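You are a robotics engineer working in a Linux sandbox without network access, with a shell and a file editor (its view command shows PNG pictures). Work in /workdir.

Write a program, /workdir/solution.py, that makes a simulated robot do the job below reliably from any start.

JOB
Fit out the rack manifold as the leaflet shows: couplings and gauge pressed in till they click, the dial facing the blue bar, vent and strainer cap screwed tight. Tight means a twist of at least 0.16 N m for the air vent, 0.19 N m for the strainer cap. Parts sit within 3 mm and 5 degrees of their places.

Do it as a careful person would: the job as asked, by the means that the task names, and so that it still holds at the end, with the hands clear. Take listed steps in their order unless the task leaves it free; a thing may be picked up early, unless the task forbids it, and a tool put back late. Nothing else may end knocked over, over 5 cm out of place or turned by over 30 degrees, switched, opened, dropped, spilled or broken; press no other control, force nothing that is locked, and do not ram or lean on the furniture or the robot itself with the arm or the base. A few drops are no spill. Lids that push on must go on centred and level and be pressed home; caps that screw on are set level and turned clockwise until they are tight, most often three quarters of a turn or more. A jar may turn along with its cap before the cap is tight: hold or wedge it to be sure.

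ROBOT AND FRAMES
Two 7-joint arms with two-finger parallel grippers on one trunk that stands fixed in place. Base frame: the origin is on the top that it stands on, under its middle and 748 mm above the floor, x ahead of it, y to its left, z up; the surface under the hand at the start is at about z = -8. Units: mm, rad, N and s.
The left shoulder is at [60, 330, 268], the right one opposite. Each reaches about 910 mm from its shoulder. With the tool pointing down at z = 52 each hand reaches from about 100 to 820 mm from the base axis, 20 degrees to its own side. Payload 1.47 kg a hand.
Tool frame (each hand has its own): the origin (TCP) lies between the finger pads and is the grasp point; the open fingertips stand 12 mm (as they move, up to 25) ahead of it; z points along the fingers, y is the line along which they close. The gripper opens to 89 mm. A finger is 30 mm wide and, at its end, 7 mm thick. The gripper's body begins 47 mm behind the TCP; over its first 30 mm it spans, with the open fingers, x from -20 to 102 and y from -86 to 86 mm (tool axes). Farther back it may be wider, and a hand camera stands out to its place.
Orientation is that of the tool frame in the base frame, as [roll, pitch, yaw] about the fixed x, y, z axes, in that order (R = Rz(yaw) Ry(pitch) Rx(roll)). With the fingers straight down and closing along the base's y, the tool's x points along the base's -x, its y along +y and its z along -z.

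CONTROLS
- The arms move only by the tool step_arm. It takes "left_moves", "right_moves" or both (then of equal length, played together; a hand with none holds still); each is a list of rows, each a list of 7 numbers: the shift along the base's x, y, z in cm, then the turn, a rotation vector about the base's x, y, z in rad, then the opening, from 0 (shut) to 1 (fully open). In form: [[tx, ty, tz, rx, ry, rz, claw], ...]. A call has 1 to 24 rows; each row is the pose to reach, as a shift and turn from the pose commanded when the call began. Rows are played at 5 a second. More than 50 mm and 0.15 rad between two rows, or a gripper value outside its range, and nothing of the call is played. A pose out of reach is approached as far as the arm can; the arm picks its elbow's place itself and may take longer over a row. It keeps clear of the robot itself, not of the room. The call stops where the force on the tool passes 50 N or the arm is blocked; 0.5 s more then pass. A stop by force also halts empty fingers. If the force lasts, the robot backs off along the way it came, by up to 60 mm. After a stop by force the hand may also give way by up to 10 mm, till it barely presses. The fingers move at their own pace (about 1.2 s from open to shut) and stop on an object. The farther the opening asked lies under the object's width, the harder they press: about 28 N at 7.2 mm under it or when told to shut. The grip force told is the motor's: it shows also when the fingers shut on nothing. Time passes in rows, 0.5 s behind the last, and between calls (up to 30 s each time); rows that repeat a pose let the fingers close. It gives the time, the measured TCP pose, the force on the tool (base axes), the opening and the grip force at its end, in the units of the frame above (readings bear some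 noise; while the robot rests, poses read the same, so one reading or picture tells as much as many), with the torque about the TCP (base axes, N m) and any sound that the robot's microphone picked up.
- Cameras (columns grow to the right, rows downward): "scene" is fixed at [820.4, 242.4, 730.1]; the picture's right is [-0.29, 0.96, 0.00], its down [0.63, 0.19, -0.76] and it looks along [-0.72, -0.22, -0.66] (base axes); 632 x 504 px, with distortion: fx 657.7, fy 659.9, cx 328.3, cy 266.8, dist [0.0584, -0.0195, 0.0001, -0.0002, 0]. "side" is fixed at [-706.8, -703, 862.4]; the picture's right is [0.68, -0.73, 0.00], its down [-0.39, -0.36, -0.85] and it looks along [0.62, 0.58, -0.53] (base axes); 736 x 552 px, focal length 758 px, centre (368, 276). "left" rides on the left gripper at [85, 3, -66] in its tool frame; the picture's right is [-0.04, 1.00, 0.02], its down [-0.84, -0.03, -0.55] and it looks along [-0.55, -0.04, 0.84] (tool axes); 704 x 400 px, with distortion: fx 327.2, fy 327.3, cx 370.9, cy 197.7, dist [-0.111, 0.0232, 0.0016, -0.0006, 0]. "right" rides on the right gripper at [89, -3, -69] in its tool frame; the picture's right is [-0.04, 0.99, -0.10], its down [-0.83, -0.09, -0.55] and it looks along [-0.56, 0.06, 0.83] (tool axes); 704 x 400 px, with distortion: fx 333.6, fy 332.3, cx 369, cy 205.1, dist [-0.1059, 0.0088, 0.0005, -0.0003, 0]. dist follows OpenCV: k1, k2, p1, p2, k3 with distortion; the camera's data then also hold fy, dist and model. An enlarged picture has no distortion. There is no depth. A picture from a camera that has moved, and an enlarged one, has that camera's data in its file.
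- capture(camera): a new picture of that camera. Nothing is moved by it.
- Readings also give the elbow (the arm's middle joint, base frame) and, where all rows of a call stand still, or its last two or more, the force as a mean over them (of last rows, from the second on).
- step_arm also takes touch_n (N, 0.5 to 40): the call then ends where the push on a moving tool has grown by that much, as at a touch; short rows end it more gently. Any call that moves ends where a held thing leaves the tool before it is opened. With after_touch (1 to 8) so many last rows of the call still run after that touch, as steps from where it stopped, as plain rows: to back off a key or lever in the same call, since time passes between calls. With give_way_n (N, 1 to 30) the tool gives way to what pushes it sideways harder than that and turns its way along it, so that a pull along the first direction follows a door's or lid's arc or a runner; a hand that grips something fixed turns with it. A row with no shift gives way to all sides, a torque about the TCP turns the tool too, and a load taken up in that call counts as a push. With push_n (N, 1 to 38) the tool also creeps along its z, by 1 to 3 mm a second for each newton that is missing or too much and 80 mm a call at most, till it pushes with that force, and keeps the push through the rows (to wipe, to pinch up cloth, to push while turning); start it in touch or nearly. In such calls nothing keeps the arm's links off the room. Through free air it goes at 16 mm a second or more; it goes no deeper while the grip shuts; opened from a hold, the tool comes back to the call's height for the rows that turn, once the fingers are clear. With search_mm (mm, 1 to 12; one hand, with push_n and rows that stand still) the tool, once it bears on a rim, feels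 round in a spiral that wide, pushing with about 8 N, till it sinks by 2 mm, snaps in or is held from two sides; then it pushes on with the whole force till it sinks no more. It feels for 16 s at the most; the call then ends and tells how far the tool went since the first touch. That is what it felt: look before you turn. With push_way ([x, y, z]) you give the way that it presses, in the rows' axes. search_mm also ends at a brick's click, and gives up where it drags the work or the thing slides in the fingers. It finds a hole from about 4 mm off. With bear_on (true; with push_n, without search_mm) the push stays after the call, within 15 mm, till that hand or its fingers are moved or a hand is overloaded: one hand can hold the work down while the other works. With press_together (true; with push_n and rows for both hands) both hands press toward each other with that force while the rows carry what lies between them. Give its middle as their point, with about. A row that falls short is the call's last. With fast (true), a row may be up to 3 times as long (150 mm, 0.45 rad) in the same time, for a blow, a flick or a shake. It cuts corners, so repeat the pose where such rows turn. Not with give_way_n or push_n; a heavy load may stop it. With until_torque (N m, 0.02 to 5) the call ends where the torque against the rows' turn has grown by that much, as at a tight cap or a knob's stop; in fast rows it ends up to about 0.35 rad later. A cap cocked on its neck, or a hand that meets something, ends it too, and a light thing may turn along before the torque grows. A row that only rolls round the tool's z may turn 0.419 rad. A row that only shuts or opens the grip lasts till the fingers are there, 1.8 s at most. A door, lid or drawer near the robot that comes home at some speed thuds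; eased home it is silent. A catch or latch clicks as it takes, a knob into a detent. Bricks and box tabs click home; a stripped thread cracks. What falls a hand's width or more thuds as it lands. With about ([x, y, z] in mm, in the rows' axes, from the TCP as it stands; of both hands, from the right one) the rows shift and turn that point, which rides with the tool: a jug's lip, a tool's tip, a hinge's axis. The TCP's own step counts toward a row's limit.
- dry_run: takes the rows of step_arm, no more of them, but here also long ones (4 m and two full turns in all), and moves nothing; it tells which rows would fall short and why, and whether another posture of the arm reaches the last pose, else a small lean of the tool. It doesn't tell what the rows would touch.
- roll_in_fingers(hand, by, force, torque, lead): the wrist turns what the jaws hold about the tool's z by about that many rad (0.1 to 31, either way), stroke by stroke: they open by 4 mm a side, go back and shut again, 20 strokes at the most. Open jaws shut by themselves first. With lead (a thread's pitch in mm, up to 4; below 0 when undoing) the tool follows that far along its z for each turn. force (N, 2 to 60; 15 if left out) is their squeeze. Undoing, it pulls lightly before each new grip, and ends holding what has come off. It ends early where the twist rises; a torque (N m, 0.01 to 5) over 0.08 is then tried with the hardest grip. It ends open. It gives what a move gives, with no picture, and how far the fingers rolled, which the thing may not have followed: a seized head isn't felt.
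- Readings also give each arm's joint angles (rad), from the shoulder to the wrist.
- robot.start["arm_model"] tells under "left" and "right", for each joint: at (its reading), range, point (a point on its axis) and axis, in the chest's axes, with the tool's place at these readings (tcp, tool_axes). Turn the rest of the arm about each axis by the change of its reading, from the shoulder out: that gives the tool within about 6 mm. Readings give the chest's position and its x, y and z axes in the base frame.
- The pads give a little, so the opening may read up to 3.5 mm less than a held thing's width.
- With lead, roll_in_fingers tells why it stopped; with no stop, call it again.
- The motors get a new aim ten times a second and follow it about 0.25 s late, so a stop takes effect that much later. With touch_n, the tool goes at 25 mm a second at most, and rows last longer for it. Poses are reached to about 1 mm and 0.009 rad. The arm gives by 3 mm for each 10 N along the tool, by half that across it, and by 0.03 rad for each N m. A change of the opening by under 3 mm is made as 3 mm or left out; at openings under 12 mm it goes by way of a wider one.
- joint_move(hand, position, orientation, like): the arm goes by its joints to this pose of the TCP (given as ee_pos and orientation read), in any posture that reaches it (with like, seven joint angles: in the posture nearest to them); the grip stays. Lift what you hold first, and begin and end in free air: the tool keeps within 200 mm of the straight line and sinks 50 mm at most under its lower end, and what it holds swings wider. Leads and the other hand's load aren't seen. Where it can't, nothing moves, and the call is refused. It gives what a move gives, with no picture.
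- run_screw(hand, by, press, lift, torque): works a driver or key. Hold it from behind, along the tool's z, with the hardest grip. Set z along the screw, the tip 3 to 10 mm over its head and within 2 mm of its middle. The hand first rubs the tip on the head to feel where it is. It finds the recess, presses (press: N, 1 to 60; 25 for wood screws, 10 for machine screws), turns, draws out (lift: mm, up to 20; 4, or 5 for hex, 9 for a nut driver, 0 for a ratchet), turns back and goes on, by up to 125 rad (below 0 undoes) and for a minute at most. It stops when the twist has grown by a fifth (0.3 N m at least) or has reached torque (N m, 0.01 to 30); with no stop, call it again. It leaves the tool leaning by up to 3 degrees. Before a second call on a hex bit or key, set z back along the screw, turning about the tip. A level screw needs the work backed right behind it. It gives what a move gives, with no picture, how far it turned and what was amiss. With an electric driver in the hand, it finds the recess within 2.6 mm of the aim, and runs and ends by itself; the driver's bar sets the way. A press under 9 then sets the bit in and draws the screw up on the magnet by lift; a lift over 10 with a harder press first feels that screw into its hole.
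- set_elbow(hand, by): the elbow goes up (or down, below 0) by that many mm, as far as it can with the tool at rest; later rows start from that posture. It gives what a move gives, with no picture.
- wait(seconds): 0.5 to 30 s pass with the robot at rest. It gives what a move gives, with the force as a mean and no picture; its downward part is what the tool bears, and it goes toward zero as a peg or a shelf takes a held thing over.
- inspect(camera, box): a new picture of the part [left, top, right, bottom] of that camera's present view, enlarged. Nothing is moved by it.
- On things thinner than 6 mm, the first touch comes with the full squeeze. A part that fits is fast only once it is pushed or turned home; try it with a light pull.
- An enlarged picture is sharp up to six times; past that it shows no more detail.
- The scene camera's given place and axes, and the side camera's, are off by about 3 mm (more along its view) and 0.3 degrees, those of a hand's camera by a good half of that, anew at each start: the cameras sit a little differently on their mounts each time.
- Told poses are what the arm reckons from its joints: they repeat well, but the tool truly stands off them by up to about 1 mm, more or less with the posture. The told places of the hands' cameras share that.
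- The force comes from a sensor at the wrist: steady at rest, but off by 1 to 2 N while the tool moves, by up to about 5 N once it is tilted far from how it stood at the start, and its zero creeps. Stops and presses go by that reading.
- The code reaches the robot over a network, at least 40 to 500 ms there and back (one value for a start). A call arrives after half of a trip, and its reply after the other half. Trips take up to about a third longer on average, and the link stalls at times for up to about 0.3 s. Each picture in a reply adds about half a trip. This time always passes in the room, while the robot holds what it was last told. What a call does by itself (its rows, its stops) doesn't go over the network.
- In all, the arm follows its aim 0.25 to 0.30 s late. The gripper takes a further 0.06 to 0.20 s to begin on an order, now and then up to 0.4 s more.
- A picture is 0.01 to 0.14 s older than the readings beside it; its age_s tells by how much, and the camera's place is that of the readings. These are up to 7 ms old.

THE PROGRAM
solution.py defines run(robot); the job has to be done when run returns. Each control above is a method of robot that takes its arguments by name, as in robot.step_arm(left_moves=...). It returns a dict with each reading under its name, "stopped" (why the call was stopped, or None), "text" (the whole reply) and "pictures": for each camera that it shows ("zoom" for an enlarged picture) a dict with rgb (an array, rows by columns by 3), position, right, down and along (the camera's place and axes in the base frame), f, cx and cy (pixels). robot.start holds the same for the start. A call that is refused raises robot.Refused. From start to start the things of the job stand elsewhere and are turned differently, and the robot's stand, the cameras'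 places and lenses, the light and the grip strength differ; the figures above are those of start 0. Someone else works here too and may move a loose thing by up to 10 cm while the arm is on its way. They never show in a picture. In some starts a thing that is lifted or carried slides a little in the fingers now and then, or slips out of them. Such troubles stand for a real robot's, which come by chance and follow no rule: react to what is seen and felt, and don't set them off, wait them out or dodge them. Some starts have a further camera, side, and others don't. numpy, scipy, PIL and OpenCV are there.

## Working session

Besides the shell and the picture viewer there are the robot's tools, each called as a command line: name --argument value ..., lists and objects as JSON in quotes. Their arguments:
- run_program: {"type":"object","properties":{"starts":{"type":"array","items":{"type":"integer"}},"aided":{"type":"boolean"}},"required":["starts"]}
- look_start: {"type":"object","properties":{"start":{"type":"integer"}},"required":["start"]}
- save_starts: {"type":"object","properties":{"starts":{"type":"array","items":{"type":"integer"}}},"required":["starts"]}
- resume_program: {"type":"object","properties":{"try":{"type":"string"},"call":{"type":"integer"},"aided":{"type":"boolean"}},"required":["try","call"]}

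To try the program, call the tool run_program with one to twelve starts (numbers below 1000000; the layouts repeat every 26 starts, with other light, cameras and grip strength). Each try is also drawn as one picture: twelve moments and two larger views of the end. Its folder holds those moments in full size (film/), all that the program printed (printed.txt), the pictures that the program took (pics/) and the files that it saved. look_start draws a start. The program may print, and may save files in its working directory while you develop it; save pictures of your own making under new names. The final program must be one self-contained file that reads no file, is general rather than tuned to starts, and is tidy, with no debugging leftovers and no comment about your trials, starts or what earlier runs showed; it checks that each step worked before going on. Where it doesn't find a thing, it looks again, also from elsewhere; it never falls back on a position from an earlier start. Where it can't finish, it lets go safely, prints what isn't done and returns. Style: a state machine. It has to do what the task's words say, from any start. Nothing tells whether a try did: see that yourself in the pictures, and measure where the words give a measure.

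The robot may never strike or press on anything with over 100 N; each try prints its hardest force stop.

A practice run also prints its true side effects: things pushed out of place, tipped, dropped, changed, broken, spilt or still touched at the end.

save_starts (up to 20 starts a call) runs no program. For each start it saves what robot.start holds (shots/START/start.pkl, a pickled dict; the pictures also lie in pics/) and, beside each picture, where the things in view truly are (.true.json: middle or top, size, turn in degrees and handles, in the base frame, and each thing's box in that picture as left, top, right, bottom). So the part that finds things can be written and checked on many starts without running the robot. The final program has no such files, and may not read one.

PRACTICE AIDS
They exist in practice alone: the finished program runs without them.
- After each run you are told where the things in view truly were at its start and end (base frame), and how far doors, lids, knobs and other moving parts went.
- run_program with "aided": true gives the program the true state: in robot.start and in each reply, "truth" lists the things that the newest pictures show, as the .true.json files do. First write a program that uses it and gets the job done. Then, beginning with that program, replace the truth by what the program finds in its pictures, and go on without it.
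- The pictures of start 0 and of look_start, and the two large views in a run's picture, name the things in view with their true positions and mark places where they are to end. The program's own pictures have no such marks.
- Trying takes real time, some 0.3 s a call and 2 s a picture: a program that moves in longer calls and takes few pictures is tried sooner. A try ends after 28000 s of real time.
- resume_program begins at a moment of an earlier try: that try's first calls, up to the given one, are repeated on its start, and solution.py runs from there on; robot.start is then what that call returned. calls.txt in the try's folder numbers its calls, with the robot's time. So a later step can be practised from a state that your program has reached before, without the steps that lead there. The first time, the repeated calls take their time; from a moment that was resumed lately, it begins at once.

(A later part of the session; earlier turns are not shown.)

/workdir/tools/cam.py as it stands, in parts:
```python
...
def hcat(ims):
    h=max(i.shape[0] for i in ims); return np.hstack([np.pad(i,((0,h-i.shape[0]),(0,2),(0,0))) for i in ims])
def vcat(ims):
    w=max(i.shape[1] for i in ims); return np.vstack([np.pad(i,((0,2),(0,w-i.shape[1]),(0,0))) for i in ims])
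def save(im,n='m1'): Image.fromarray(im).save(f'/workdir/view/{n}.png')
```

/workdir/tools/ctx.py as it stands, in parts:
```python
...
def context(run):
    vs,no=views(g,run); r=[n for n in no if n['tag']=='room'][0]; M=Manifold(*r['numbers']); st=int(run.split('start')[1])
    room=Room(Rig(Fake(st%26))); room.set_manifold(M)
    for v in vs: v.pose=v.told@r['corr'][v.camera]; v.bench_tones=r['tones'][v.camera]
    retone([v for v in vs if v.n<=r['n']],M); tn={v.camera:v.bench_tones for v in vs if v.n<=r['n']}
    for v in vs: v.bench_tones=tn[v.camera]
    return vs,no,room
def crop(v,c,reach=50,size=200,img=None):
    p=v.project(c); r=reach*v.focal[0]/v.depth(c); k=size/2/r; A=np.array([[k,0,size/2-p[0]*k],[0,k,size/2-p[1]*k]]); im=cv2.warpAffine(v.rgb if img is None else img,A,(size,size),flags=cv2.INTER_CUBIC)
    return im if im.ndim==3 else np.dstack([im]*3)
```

```bash
cd /workdir && cat src/90_job.py exp/drop.py exp/e30.py; grep -h 'RESULT' runs/037*/log.txt | cut -c1-170
```

```text
# ----------------------------------------------------------------------------
# The job
# ----------------------------------------------------------------------------
MOST_ATTEMPTS = 20  # fresh plans and setbacks together, for each step


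class Job:
    """A state machine: each state is a method that returns the next state."""

    def __init__(self, robot):
        self.rig = Rig(robot)
        self.room = Room(self.rig)
        self.scout = Scout(self.rig, self.room)
        self.tactics = Tactics(self.rig, self.room)
        self.handler = Handler(self.rig, self.room, self.scout)
        self.done = set()
        self.attempts = dict.fromkeys((None, *STEPS), 0)
        self.setbacks = {}  # the last one of each step
        self.port = None  # of the present step
        self.part = None  # that is being worked on
        self.is_home = False  # whether that part has clicked home already
        self.is_fast = False  # whether it has stayed in its port at a pull
        self.plan = None
        self.to_move_early = []

    def run(self):
        state = self.survey
        while state:
            DBG.log("STATE", state.__name__, self.port)  #DBG
            try:
                state = state()
            except Setback as setback:
                DBG.log("SETBACK", type(setback).__name__, setback)  #DBG
                self.setbacks[self.port] = setback
                self.attempts[self.port] += 1
                hopeless = self.attempts[self.port] > MOST_ATTEMPTS + 4
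                state = None if state == self.finish else self.finish if hopeless else self.recover
        for port in STEPS:
            if port not in self.done:
                print(f"Not done: {port} ({self.setbacks.get(port, 'not reached')})")

    def survey(self):
        for hand in HANDS:
            self.rig.jaws[hand] = 0
            self.rig.rise(hand, max(0, 380 - self.rig.height(hand)))
        self.scout.survey()
        self.to_move_early = [part for part in self.room.loose if self.tactics.will_be_hemmed_in(part)]
        DBG.note("room", numbers=self.room.manifold.numbers, corr=self.rig.corrections, tones=self.rig.bench_tones)  #DBG
        return self.choose

    def choose(self):
        """Settles the next step, and the part and the grip for it."""
        DBG.checkpoint(self)  #DBG
        room = self.room
        ports = [port for port in STEPS if port not in self.done and self.attempts[port] < MOST_ATTEMPTS
                 and (port != "cap" or "strainer" in self.done)]
        if not ports:
            return self.finish
        self.port, self.is_home, self.is_fast = ports[0], False, False
        self.attempts[self.port] += 1
        if self.port in room.in_ports:
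            self.part = room.in_ports[self.port]
            return self.fasten
        if not any(part.kind is STEPS[self.port] for part in room.loose):
            self.part = room.seated(self.port)
            return self.find
        self.plan = None
        while self.to_move_early and not self.plan:
            part = self.to_move_early.pop()
            self.plan = self.tactics.relay(part) if part in room.loose else None
        self.plan = self.plan or self.tactics.plan_for(self.port)
        if not self.plan:
            raise Setback(f"no hand can get at the {STEPS[self.port].name}")
        self.part = self.plan.part
        DBG.log("PLAN", self.part.kind.name, self.part.centre, self.part.rest, self.plan.pick.hand, self.plan.port, "cost", self.plan.cost, "z", self.plan.pick.grip.hold[:3, 2], "x", self.plan.pick.grip.hold[:3, 0], "open", self.plan.pick.opening)  #DBG
        return self.pick

    def find(self):
        """Looks for a part that is not where it was taken to be: in its port, around that place, then all over."""
        kind, room = self.part.kind, self.room
        room.forget(self.part)
        if kind is STEPS[self.port] and norm(self.part.centre - room.manifold.mouth(self.port)) < 120:
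            part = room.seated(self.port, heading(self.part.pose[:3, 0]))
            if self.scout.sees_in_port(part, self.port):
                self.part = room.in_ports[self.port] = part
                return self.retake
        if not self.scout.look_for(kind, self.part.centre):
            self.attempts[self.port] += MOST_ATTEMPTS // 3
            raise Setback(f"the {kind.name} was not found")
        return self.choose

    def pick(self):
        part, approach = self.part, self.plan.pick
        self.handler.go(approach)
        if not self.scout.sees(part, self.rig.look(approach.hand)):
            DBG.log("UNSEEN"); DBG.true_miss(part)  #DBG
            self.handler.withdraw()
            if not self.scout.sees_from_elsewhere(part):
                raise Misplaced(f"the {part.kind.name} is not where it was")
        DBG.true_miss(part)  #DBG
        pose = part.pose @ approach.grip.hold
        if norm((pose - approach.pose)[:3, 3]) > 8 or norm(turn_between(pose, approach.pose)) > 0.2:
            raise Setback(f"the {part.kind.name} has moved")
        if not self.handler.approach:
            self.handler.go(approach)
        self.handler.take(part, approach, exactly=bool(self.plan.port))
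        self.handler.withdraw()
        return self.insert if self.plan.port else self.put_down

    def retake(self):
        """Takes a part out of its port again to set it in anew, unless it stays there at a light pull."""
        part, handler = self.part, self.handler
        approach = self.go(self.tactics.grasps_in_port(part, 16))
        zero = handler.grasp_in_port(part, approach)
        self.is_fast = handler.stays_in(approach.hand, zero, part.centre)
        if self.is_fast:
            self.rig.set_jaws(approach.hand, approach.opening)
            handler.withdraw()
            return self.fasten
        handler.note_load(approach.hand, part, approach.grip)
        return self.insert if handler.withdraw(gently=True) else self.leave_in_port

    def put_down(self):
        """Lays the held part on a free place of the bench, from where it is easy to take."""
        load = self.handler.load
        rests, onward = self.tactics.rests(load.part, load.rest)
        approach = self.go(self.tactics.put_downs(load.hand, load.part, load.grip, self.rig.joints(load.hand), rests, onward))
        self.handler.put_down(approach)
        self.part.pose = rests[approach.index].pose
        self.room.loose.append(self.part)
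        self.handler.withdraw()
        shown = self.scout.sees(self.part, self.rig.look(approach.hand))
        DBG.true_miss(self.part)  #DBG
        return self.choose if shown else self.find

    def insert(self):
        load = self.handler.load
        approach = self.go(self.tactics.insertions(load.hand, load.part, load.grip, self.port, self.rig.joints(load.hand)))
        self.handler.check_load()
        self.is_home = self.handler.set_in(approach, self.tactics.depth(load.part, load.grip))
        return self.leave_in_port

    def leave_in_port(self):
        if self.handler.load:
            self.handler.let_go()
        self.part = self.room.in_ports[self.port] = self.room.seated(self.port, heading(self.part.pose[:3, 0]))
        hand = self.handler.approach.hand  #DBG
        self.handler.withdraw()
        DBG.peek(self.rig, hand, self.part)  #DBG
        return self.fasten

    def fasten(self):
        kind = self.part.kind
        if kind is STRAINER or self.is_home:
            return self.step_done
        return self.screw if kind.twist else self.face_dial if kind.head else self.press

    def press(self):
        high = self.handler.press(self.part, self.go(self.tactics.presses(self.part)))
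        self.handler.withdraw()
        if not (high < 3.5 if self.rig.clicked else self.is_fast and high < 2.2):
            raise Misplaced(f"the {self.part.kind.name} did not click home")
        return self.step_done

    def screw(self):
        def strokes(approach):
            return np.minimum(self.tactics.free_roll(approach, self.part), 2.2)

        approaches = [way for way in self.tactics.grasps_in_port(self.part, 10)[:10] if strokes(way).sum() > 0.4]
        approach = self.go(sorted(approaches, key=lambda way: way.cost + 6 / strokes(way).sum()))
        self.handler.screw(self.part, approach, *strokes(approach))
        self.handler.withdraw()
        return self.step_done

    def face_dial(self):
        """Sees on which face of the gauge the dial is, and turns that face toward the blue bar."""
        part, handler = self.part, self.handler
        wanted = heading(-self.room.manifold.pose[:3, 1])
        for turns_made in range(5):
            if not self.scout.sees_dial_in_front(part):
                part.pose = turned(part.pose, np.pi * UP)
            angle = wrap(heading(part.pose[:3, 0]) - wanted)
            DBG.log("DIAL off", angle)  #DBG
            if turns_made and abs(angle) < 0.02:
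                return self.press
            turns = self.tactics.turns_in_port(part, angle)
            approach = self.go([way for way, _ in turns])
            angle = next(possible for way, possible in turns if way is approach)
            handler.grasp_in_port(part, approach)
            handler.roll(approach.hand, angle + turn_between(approach.pose, self.rig.pose(approach.hand))[2], 0.15)
            facing = (self.rig.pose(approach.hand) @ inverse(approach.grip.hold))[:3, 0]
            part.pose = self.room.seated(self.port, heading(facing)).pose
            self.rig.set_jaws(approach.hand, approach.opening)
            handler.withdraw()
        raise Setback("the dial does not face the blue bar")

    def step_done(self):
        part = self.part
        part.pose = shifted(part.pose, -part.kind.travel * part.scale * UP)
        DBG.peek(self.rig, min(HANDS, key=lambda hand: norm(self.rig.pose(hand)[:3, 3] - part.centre)), part)  #DBG
        self.done.add(self.port)
        return self.choose

    def recover(self):
        """Gets the hand clear after a setback."""
        handler = self.handler
        if not self.port:
            return self.survey if self.attempts[None] < 3 else self.finish
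        lost = isinstance(self.setbacks[self.port], Misplaced)
        if handler.load and not handler.holds():
            handler.forget_load()
            lost = True
        if handler.approach:
            self.tactics.failed.append(handler.approach)
            if not handler.load:
                self.rig.set_jaws(handler.approach.hand, handler.approach.opening)
            if not handler.withdraw(gently=bool(handler.load)):
                return self.leave_in_port
        return self.put_down if handler.load else self.find if lost else self.choose

    def finish(self):
        """Sets down what may still be held, and takes both hands away."""
        if self.handler.load:
            self.handler.set_down_here()
        for hand in HANDS:
            self.scout.park(hand)
        return None

    def go(self, approaches):
        """Brings a hand to the first of the approaches to which there is a clear way."""
        for approach in approaches[:5]:
            try:
                self.handler.go(approach)
            except NoWay:
                continue
            return approach
        raise NoWay("no hand can get there")


def run(robot):
    if 1: return DBG.main(Job(robot))  #DBG
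    Job(robot).run()
# practice only: lets go of the load somewhere on a carry
class DROP:
    rng = np.random.default_rng(1); armed = False; late = 0.0
_travel = Planner.travel
def _dropping_travel(self, goal, pose=None):
    if not (self.hazard and DROP.armed): return _travel(self, goal, pose)
    DROP.armed = False; rig, h = self.rig, self.hand
    w = np.array([rig.joints(h)] + self.way(goal)); Q = np.vstack([np.linspace(a, b, 40) for a, b in zip(w, w[1:])]); T = self.arm.chain(Q)[2]
    s = np.r_[0, np.cumsum(norm(np.diff(T[:, :3, 3], axis=0)))]; at = DROP.rng.uniform(0, s[-1] + 60) if DROP.rng.random() > DROP.late else s[-1] - DROP.rng.uniform(10, 120)
    i, j = (min(np.searchsorted(s, x), len(s) - 1) for x in (at - 90, at + 40))
    if i > 3: _travel(self, Q[i])
    old = rig.jaws[h]; rig.jaws[h] = rig.opening(h) + 9
    rows = rows_through(rig.aim[h], [T[(i + j) // 2], T[j]], 40, .14); rig.follow(h, rows + rows[-1:] * 3)
    DBG.log('DROPPED near', T[min(np.searchsorted(s, at), len(s) - 1)][:3, 3].round()); rig.set_jaws(h, old)
    raise Setback('dropped')
Planner.travel = _dropping_travel
_find = Job.find
def _choose(self):
    DBG.checkpoint(self); room = self.room; self.count = getattr(self, 'count', 0) + 1
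    if self.count == 1: DROP.rng = np.random.default_rng(int(room.manifold.numbers[0] * 1000)); DROP.late = .35; self.odd = []
    if self.count > 22 or not room.loose: return self.finish
    w = np.array([{CAP: 4, VENT: 2.5, GAUGE: 2.5, STRAINER: 2}.get(p.kind, .8) for p in room.loose]); part = room.loose[DROP.rng.choice(len(w), p=w / w.sum())]
    self.port = str(DROP.rng.choice([p for p in STEPS if STEPS[p] is part.kind])); self.part = part; self.attempts[self.port] = 0
    self.plan = self.tactics.direct(part, self.port) or self.tactics.relay(part)
    if not self.plan: DBG.log('RESULT noplan', part.kind.name, part.centre); return self.choose
    DROP.armed = True
    return self.pick
def _findx(self):
    room, rig, K = self.room, self.rig, self.part.kind; room.forget(self.part)
    def true():
        ts = [t for t in DBG.truth if t['name'] == DBG.NAME[K.name] and all(norm(t['centre'] - c) > 12 for c in [p.centre for p in room.loose] + self.odd)]
        return ts[0] if ts else None
    rig.call('wait', seconds=3); rig.look('scene'); t = true()
    if not t: self.scout.look_down(np.r_[self.part.centre[:2], 0], 520); t = true()
    if not t: DBG.log('RESULT gone', K.name); room.carried.append(self.part); return self.choose
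    c = np.array(t['centre']); up = t['foot_top_z'][0] - room.bench; tall = np.ptp(t['foot_top_z'])
    normal = up < 3 and (t['tilt'] < 4 or abs(t['tilt'] - 90) < 5 and not (K.head and tall > 35))
    DBG.log('RESULT', 'normal' if normal else 'ODD', K.name, c, 'uvw', (carry(inverse(room.manifold.pose), c) / room.manifold.scale).round(), 'tilt', t['tilt'], 'yaw', t['yaw'], 'tall', tall, 'went', norm((c - self.part.centre)[:2]).round())
    if not normal or K is CAP:
        n0 = DBG.n; self.scout.look_down(c, 240)
        for a in room.manifold.numbers[3] + around(4): self.scout.look_from(a, c, 240)
        DBG.note('odd', n0=n0, kind=K.name, truth=t)
    if normal or (K is CAP and up < 3):
        try: found = self.scout.look_for(K, self.part.centre)
        finally: DBG.log('RESULT found', room.lacking(K) == 0)
        if found: return self.choose
    room.carried.append(self.part); self.odd.append(c); room.stand.append(Drum(c - 28 * UP, c + 28 * UP, 25))
    return self.choose
Job.choose = _choose; Job.find = _findx; Tactics.will_be_hemmed_in = lambda s, p: False
[55 138s cpu38 real130] RESULT ODD strainer [ 475. -161.   14.] uvw [ 35. 142.  20.] tilt 63 yaw -97.0 tall 51.0 went 156.0
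[101 242s cpu46 real190] RESULT normal blue coupling [377. 318.   5.] uvw [-420.   88.   12.] tilt 90 yaw 85.0 tall 26.0 went 193.0
[103 245s cpu48 real194] RESULT found True
[125 296s cpu54 real224] RESULT normal air vent [ 235. -568.    7.] uvw [ 396. -114.   14.] tilt 90 yaw -161.0 tall 33.0 went 114.0
[127 300s cpu55 real228] RESULT found True
[150 359s cpu57 real262] RESULT ODD red coupling [ 305. -107.   56.] uvw [-29. -12.  60.] tilt 108 yaw -87.0 tall 45.0 went 50.0
[178 418s cpu60 real299] RESULT normal red coupling [441.  55.   5.] uvw [-169.  128.   12.] tilt 90 yaw 25.0 tall 25.0 went 27.0
[181 424s cpu61 real303] RESULT found True
[215 506s cpu68 real355] RESULT ODD gauge [ 307. -357.   12.] uvw [205. -30.  19.] tilt 72 yaw -144.0 tall 70.0 went 124.0
[259 604s cpu74 real413] RESULT ODD strainer cap [ 157. -220.    6.] uvw [  65. -159.   13.] tilt 180 yaw -10.0 tall 25.0 went 95.0
[284 663s cpu76 real450] RESULT found True
[297 693s cpu78 real472] RESULT normal strainer cap [ 173. -219.   15.] uvw [  66. -144.   21.] tilt 90 yaw 3.0 tall 52.0 went 55.0
[315 726s cpu80 real495] RESULT found True
[332 769s cpu83 real523] RESULT normal blue coupling [267.  21.   5.] uvw [-151.  -38.   12.] tilt 90 yaw -91.0 tall 32.0 went 161.0
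[337 778s cpu86 real532] RESULT found True
[357 827s cpu88 real557] RESULT normal air vent [ 167. -312.    7.] uvw [ 152. -157.   14.] tilt 90 yaw -137.0 tall 38.0 went 135.0
[359 830s cpu89 real560] RESULT found True
[375 865s cpu91 real578] RESULT normal air vent [ 212. -389.    7.] uvw [ 227. -121.   14.] tilt 90 yaw -144.0 tall 36.0 went 126.0
[379 872s cpu92 real584] RESULT found True
[408 938s cpu98 real619] RESULT normal red coupling [413. -87.   5.] uvw [-39.  90.  12.] tilt 90 yaw -16.0 tall 31.0 went 66.0
[410 943s cpu99 real623] RESULT found True
[426 979s cpu101 real642] RESULT normal air vent [ 195. -415.    7.] uvw [ 250. -139.   14.] tilt 90 yaw 47.0 tall 28.0 went 187.0
[428 982s cpu102 real645] RESULT found True
[439 1007s cpu104 real658] RESULT normal strainer cap [ 176. -221.   14.] uvw [  68. -142.   20.] tilt 90 yaw 9.0 tall 54.0 went 9.0
[465 1064s cpu106 real688] RESULT found True
[478 1096s cpu110 real709] RESULT normal strainer cap [ 187. -313.    6.] uvw [ 154. -139.   13.] tilt 0 yaw 25.0 tall 25.0 went 150.0
[496 1132s cpu112 real729] RESULT found True
[60 150s cpu33 real134] RESULT normal air vent [ 378. -406.   13.] uvw [190.  75.  13.] tilt 90 yaw -85.0 tall 35.0 went 56.0
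[62 153s cpu34 real137] RESULT found True
[77 187s cpu37 real158] RESULT normal strainer cap [ 336. -793.   21.] uvw [562.  24.  21.] tilt 90 yaw -67.0 tall 56.0 went 516.0
[118 270s cpu48 real218] RESULT found True
[132 302s cpu53 real239] RESULT normal strainer cap [ 336. -792.   21.] uvw [561.  24.  21.] tilt 90 yaw -67.0 tall 55.0 went 6.0
[144 320s cpu54 real253] RESULT found True
[168 375s cpu59 real288] RESULT normal red coupling [356. -65.  11.] uvw [-138.   64.   11.] tilt 90 yaw 2.0 tall 32.0 went 86.0
[173 385s cpu63 real296] RESULT found True
[192 434s cpu67 real331] RESULT normal blue coupling [384.  31.  11.] uvw [-230.   93.   11.] tilt 90 yaw 71.0 tall 28.0 went 71.0
[194 438s cpu68 real334] RESULT found True
[208 468s cpu71 real352] RESULT ODD gauge [ 344. -420.   32.] uvw [203.  42.  32.] tilt 44 yaw -2.0 tall 82.0 went 103.0
[254 563s cpu77 real408] RESULT normal red coupling [380. -44.  11.] uvw [-158.   87.   11.] tilt 90 yaw 176.0 tall 28.0 went 67.0
[256 565s cpu78 real411] RESULT found True
[271 599s cpu83 real435] RESULT normal strainer cap [ 336. -791.   20.] uvw [560.  24.  20.] tilt 90 yaw -67.0 tall 53.0 went 7.0
[283 616s cpu84 real448] RESULT found True
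[324 708s cpu99 real517] RESULT normal blue coupling [290. -80.  27.] uvw [-126.   -0.   27.] tilt 0 yaw 110.0 tall 55.0 went 1.0
[328 715s cpu102 real525] RESULT found True
[342 746s cpu105 real544] RESULT normal red coupling [371. -14.  11.] uvw [-187.   80.   11.] tilt 90 yaw -179.0 tall 26.0 went 68.0
[344 748s cpu106 real547] RESULT found True
[357 778s cpu108 real563] RESULT normal strainer [ 204. -463.   24.] uvw [240. -94.  24.] tilt 0 yaw 138.0 tall 49.0 went 147.0
[359 780s cpu108 real565] RESULT found True
[60 134s cpu46 real141] RESULT ODD blue coupling [157. 126.  21.] uvw [-283. -138.   28.] tilt 180 yaw -13.0 tall 55.0 went 133.0
[94 200s cpu50 real182] RESULT normal strainer cap [ 435. -248.    5.] uvw [109.  90.  12.] tilt 0 yaw -108.0 tall 24.0 went 85.0
[112 225s cpu52 real200] RESULT found True
[129 257s cpu55 real218] RESULT normal blue coupling [152. -94.   4.] uvw [ -71. -167.   11.] tilt 90 yaw -168.0 tall 25.0 went 145.0
[131 259s cpu56 real221] RESULT found True
[162 326s cpu61 real260] RESULT ODD gauge [ 264. -441.   11.] uvw [277. -96.  18.] tilt 72 yaw -52.0 tall 67.0 went 213.0
[206 409s cpu66 real311] RESULT normal red coupling [413. 149.   4.] uvw [-277.  112.   11.] tilt 90 yaw -67.0 tall 24.0 went 69.0
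[208 411s cpu67 real314] RESULT found True
[234 462s cpu70 real348] RESULT ODD strainer cap [ 331. -159.   54.] uvw [12. -1. 60.] tilt 178 yaw -57.0 tall 26.0 went 66.0
[265 519s cpu73 real385] RESULT normal air vent [ 459. -308.    7.] uvw [170. 107.  14.] tilt 90 yaw -175.0 tall 37.0 went 144.0
[268 524s cpu74 real389] RESULT found True
[285 559s cpu77 real410] RESULT normal red coupling [ 441. -171.    4.] uvw [ 35. 104.  11.] tilt 90 yaw 29.0 tall 31.0 went 85.0
[287 563s cpu79 real414] RESULT found True
[309 608s cpu83 real447] RESULT normal red coupling [325.  15.   4.] uvw [-157.   12.   11.] tilt 90 yaw -29.0 tall 23.0 went 50.0
[311 611s cpu85 real451] RESULT found True
[326 641s cpu87 real472] RESULT normal red coupling [ 414. -151.    4.] uvw [13. 80. 11.] tilt 90 yaw 38.0 tall 28.0 went 61.0
[328 643s cpu88 real475] RESULT found True
[344 673s cpu90 real496] RESULT normal red coupling [ 490. -219.    4.] uvw [ 87. 146.  11.] tilt 90 yaw 60.0 tall 31.0 went 226.0
[347 678s cpu92 real501] RESULT found True
[363 710s cpu94 real521] RESULT normal blue coupling [ 177. -124.    4.] uvw [ -39. -146.   11.] tilt 90 yaw -150.0 tall 32.0 went 112.0
[368 716s cpu97 real528] RESULT found True
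[382 743s cpu100 real546] RESULT normal strainer [ 413. -127.    5.] uvw [-10.  82.  12.] tilt 90 yaw -52.0 tall 32.0 went 140.0
[384 745s cpu101 real549] RESULT found True
[400 775s cpu104 real567] RESULT normal blue coupling [ 140. -377.    4.] uvw [ 202. -209.   11.] tilt 90 yaw -128.0 tall 31.0 went 306.0
[402 777s cpu105 real570] RESULT found True
[418 809s cpu107 real587] RESULT normal blue coupling [226. -96.   4.] uvw [-61. -95.  11.] tilt 90 yaw -28.0 tall 27.0 went 64.0
[420 811s cpu108 real590] RESULT found True
[440 852s cpu110 real611] RESULT ODD air vent [ 382. -285.   54.] uvw [139.  35.  60.] tilt 90 yaw -46.0 tall 33.0 went 67.0
[474 916s cpu114 real648] RESULT normal strainer [ 252. -129.    5.] uvw [-26. -74.  12.] tilt 90 yaw 165.0 tall 33.0 went 106.0
[478 921s cpu116 real653] RESULT found True
[491 948s cpu121 real671] RESULT normal red coupling [360. 128.   4.] uvw [-263.   59.   11.] tilt 90 yaw -152.0 tall 25.0 went 95.0
[495 953s cpu124 real677] RESULT found True
[513 992s cpu128 real701] RESULT ODD red coupling [319.  43.  12.] uvw [-185.   10.   19.] tilt 106 yaw 27.0 tall 45.0 went 90.0
[542 1048s cpu131 real736] RESULT normal strainer [ 103. -244.    5.] uvw [  69. -230.   12.] tilt 90 yaw 11.0 tall 30.0 went 206.0
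[544 1050s cpu132 real738] RESULT found True
```

```bash
cd /workdir && cat tools/ctx.py tools/acc.py | head -90; ls runs | tail -5
```

```text
from acc import *
def context(run):
    vs,no=views(g,run); r=[n for n in no if n['tag']=='room'][0]; M=Manifold(*r['numbers']); st=int(run.split('start')[1])
    room=Room(Rig(Fake(st%26))); room.set_manifold(M)
    for v in vs: v.pose=v.told@r['corr'][v.camera]; v.bench_tones=r['tones'][v.camera]
    retone([v for v in vs if v.n<=r['n']],M); tn={v.camera:v.bench_tones for v in vs if v.n<=r['n']}
    for v in vs: v.bench_tones=tn[v.camera]
    return vs,no,room
def crop(v,c,reach=50,size=200,img=None):
    p=v.project(c); r=reach*v.focal[0]/v.depth(c); k=size/2/r; A=np.array([[k,0,size/2-p[0]*k],[0,k,size/2-p[1]*k]]); im=cv2.warpAffine(v.rgb if img is None else img,A,(size,size),flags=cv2.INTER_CUBIC)
    return im if im.ndim==3 else np.dstack([im]*3)
"""fit accuracy from true poses in all views"""
import sys; sys.path.insert(0,'/workdir/tools')
from rooms import *
KN={v:[k for k in KINDS if k.name==n][0] for n,v in NAME.items()}
def true_parts(t,scale,bench):
    K=KN[t['name']]; c=np.array([*t['centre'][:2],bench]); y=np.radians(t['yaw'])
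    if t['tilt']<45: return resting(K,scale,'standing',c,y-np.pi/2,0)
    return resting(K,scale,'lying',c,y+np.pi+(np.pi/2 if K.head else 0),K.length/2)
def overlay(v,cov,p,txt=''):
    P=Patch(v,cov,p.centre,52,.6); im=cv2.remap(v.rgb,P.pixels.astype(np.float32),None,1); im=(255*(im/255.)**.7).astype(np.uint8); d,dr=P.draw(p)
    im[(P.cover<np.minimum(d,1e5))&(np.indices(d.shape).sum(0)%6==0)]=(255,0,255)
    for m in dr.values(): im[m^ndimage.binary_erosion(m)]=(255,255,0)
    cv2.putText(im,txt,(2,11),0,.38,(255,255,255),1); return im
if __name__=='__main__':
    E={}; bad=[]
    for st in range(130,145):
        vs,no=views(g,'0*_start%d'%st); r=[n for n in no if n['tag']=='room'][0]; M=Manifold(*r['numbers']); T=truths(vs)
        for v in vs: v.pose=v.told@r['corr'][v.camera]; v.bench_tones=r['tones'][v.camera]
        M,corr=adjust(M,vs,{}); room=Room(Rig(Fake(st%26))); room.set_manifold(M); retone(vs,M)
        for v in vs:
            if v.camera not in HANDS or v.eye[2]>340: continue
            cov=room.cover(v)
            for t in T:
                if t['name'] not in KN or (sys.argv[1:] and not any(a in t['name'] for a in sys.argv[1:])): continue
                p=true_parts(t,M.scale,room.bench)
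                if not v.shows(p.centre,30): continue
                iv=patch_for(v,cov,p,1.2).judge(p)[0]
                if iv<.9: continue
                f=confirm_part(v,cov,p.placed(slide_on_bench(p,np.array([2,-2,.1*(p.rest=='lying')]))),room.fixtures()); el=np.degrees(np.arcsin(unit(v.eye-p.centre)[2]))
                if el<45: continue
                if not f: bad.append((9,overlay(v,cov,p,'%d/%d none %s'%(st,v.n,np.round(patch_for(v,cov,p,1.2).judge(p)[1:],2))))); continue
                q=f; d=q.centre-p.centre; ax=p.pose[:3,2] if p.rest=='lying' else unit((v.eye-p.centre)*[1,1,0])
                E.setdefault((p.kind.name,p.rest),[]).append([d@ax,d@np.cross(UP,ax),d@unit((v.eye-p.centre)*[1,1,0]),np.degrees(turn_between(p.pose,q.pose)[2])])
                bad.append((norm(d),overlay(v,cov,q,'%d/%d %.1f el%d'%(st,v.n,norm(d),el))))
    for k,e in E.items(): print(k,len(e),'along,across,toward eye,yaw: mean',np.median(e,0),'sd',1.48*np.median(np.abs(e-np.median(e,0)),0))
    bad.sort(key=lambda b:-b[0]); ims=[b[1] for b in bad[:27]]; save(vcat([hcat(ims[i:i+9]) for i in range(0,len(ims),9)]))
036_start190
036_start191
037_start192
037_start193
037_start194
```

```bash
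cd /workdir && sed -n 1,30p tools/rooms.py | cut -c1-220; cat > tools/odd.py <<'E'
from ctx import *
def cases(runs):
    for run in runs:
        vs,no,room=context(run)
        for n in no:
            if n['tag']=='odd':
                ck=[c for c in no if c['tag']=='check' and c['n']<n['n']][-1]
                yield run,n,[v for v in vs if n['n0']<v.n<=n['n']],room,ck
if __name__=='__main__':
    rows=[]
    for run,n,vs,room,ck in cases(['037_start192','037_start193','037_start194']):
        if (n['kind']=='strainer cap')!=(sys.argv[1]=='cap'): continue
        c=np.array(n['truth']['centre']); ims=[(255*(crop(v,c,55 if sys.argv[1]!='cap' else 36,170)/255.)**.7).astype(np.uint8) for v in vs]
        cv2.putText(ims[0],'%s %d t%d'%(run[-3:],n['n'],n['truth']['tilt']),(2,11),0,.4,(255,255,0),1); rows.append(hcat(ims))
    save(vcat(rows))
E
rm -f view/*; python3 tools/odd.py other; ls view
```

```text
"""rebuild rooms from the survey runs, compare with truth; saves /tmp/room_N.pkl"""
import sys,time,glob; sys.path.insert(0,'/workdir/tools')
from off import *; from cam import *
g=lib(); globals().update(g)
NAME={'red coupling':'red port coupling','blue coupling':'blue port coupling','air vent':'air vent','strainer':'mesh strainer','strainer cap':'strainer cap','gauge':'push-in gauge'}
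KINDS=list(dict.fromkeys(STEPS.values()))
def retone(vs,M):
    t={c:bench_tones([v for v in vs if v.camera==c],M.at(lattice([-450,-200],[450,120],12,0)).reshape(-1,3)) for c in {v.camera for v in vs}}
    for v in vs: v.bench_tones=t[v.camera]
def build(st,verbose=False):
    vs,no=views(g,'0*_start%d'%st); r=[n for n in no if n['tag']=='room'][0]; vs=[v for v in vs if v.n<=r['n']]; M=Manifold(*r['numbers']); T=truths(vs)
    for v in vs: v.pose=v.told@r['corr'][v.camera]; v.bench_tones=r['tones'][v.camera]
    M,corr=adjust(M,vs,{}); rig=Rig(Fake(st%26)); room=Room(rig); room.set_manifold(M)
    retone(vs,M)
    hv=[v for v in vs if v.camera in HANDS]; far=[v for v in hv if v.eye[2]>340]; DBG.off='all' if verbose else 'quiet'
    for v in far: room.map_bench(v,room.cover(v))
    room.find_leaflet(); t0=time.time()
    room.take_in(hv)
    return room,T,(time.time()-t0)/len(hv)
def picture(room,T):
    im=np.zeros(room.bare.shape+(3,),np.uint8); im[room.bare]=(0,110,110)
    im[room.unknown[0].field<0]=(150,100,0); im[room.unknown[1].field<0]=(150,0,0); im[room.footprint(room.fixtures(),0)]=150
    im[room.footprint([s for p in room.loose for s in p.solids()],0)]=255
    return im[::-1,::-1][20:330,40:510].copy()
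if __name__=='__main__':
    ims=[]; a=[int(x) for x in sys.argv[1:] if x!='-v']
    for st in a or range(130,145):
        room,T,dt=build(st,'-v' in sys.argv); left=list(room.loose); errs=[]; miss=[]
        for t in T:
            c=[p for p in left if NAME[p.kind.name]==t['name'] and norm(p.centre-t['centre'])<10]
m1.png
```

View /workdir/view/m1.png

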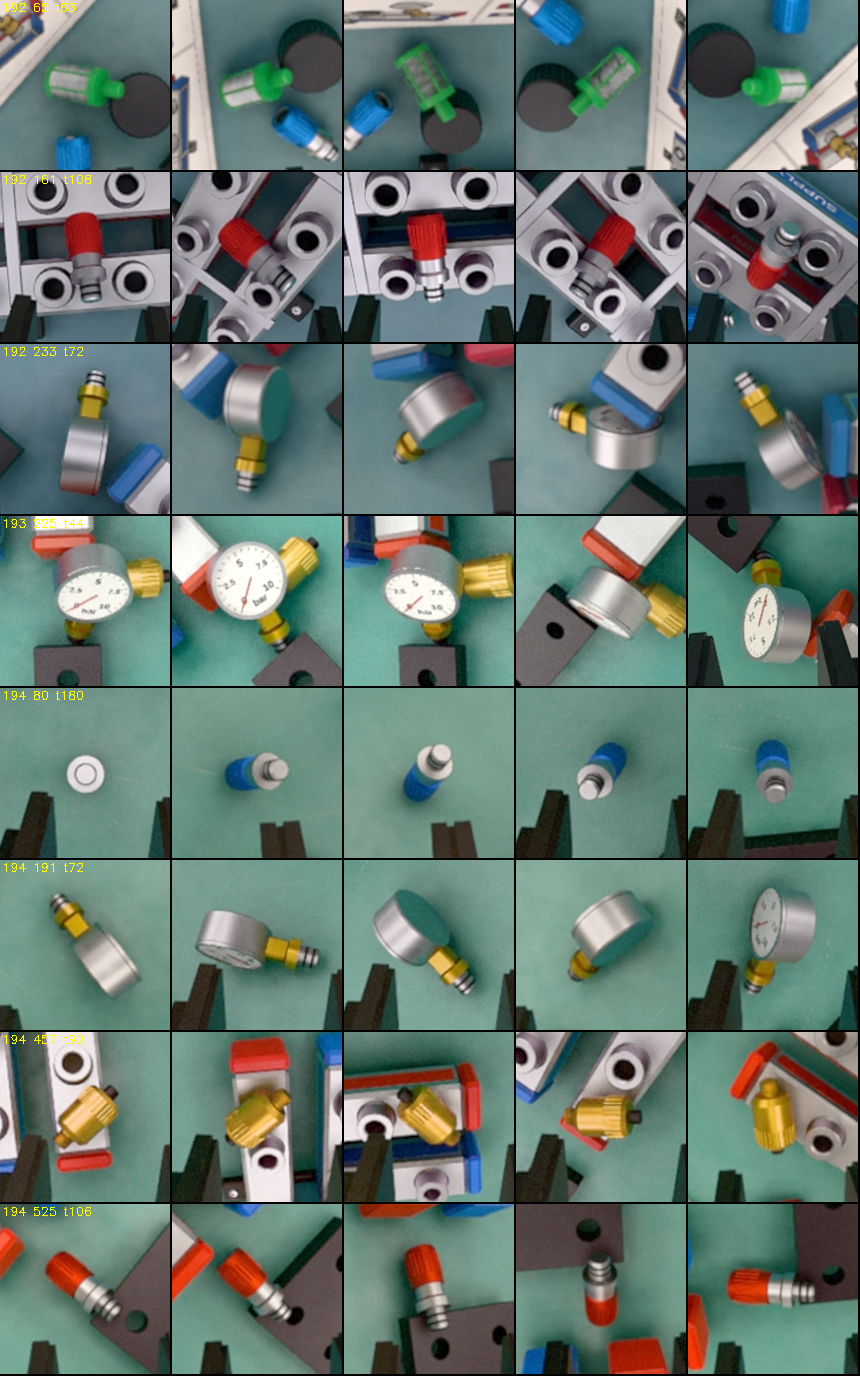

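```bash
cd /workdir && rm -f view/*; python3 tools/odd.py cap; ls view
```

```text
m1.png
```

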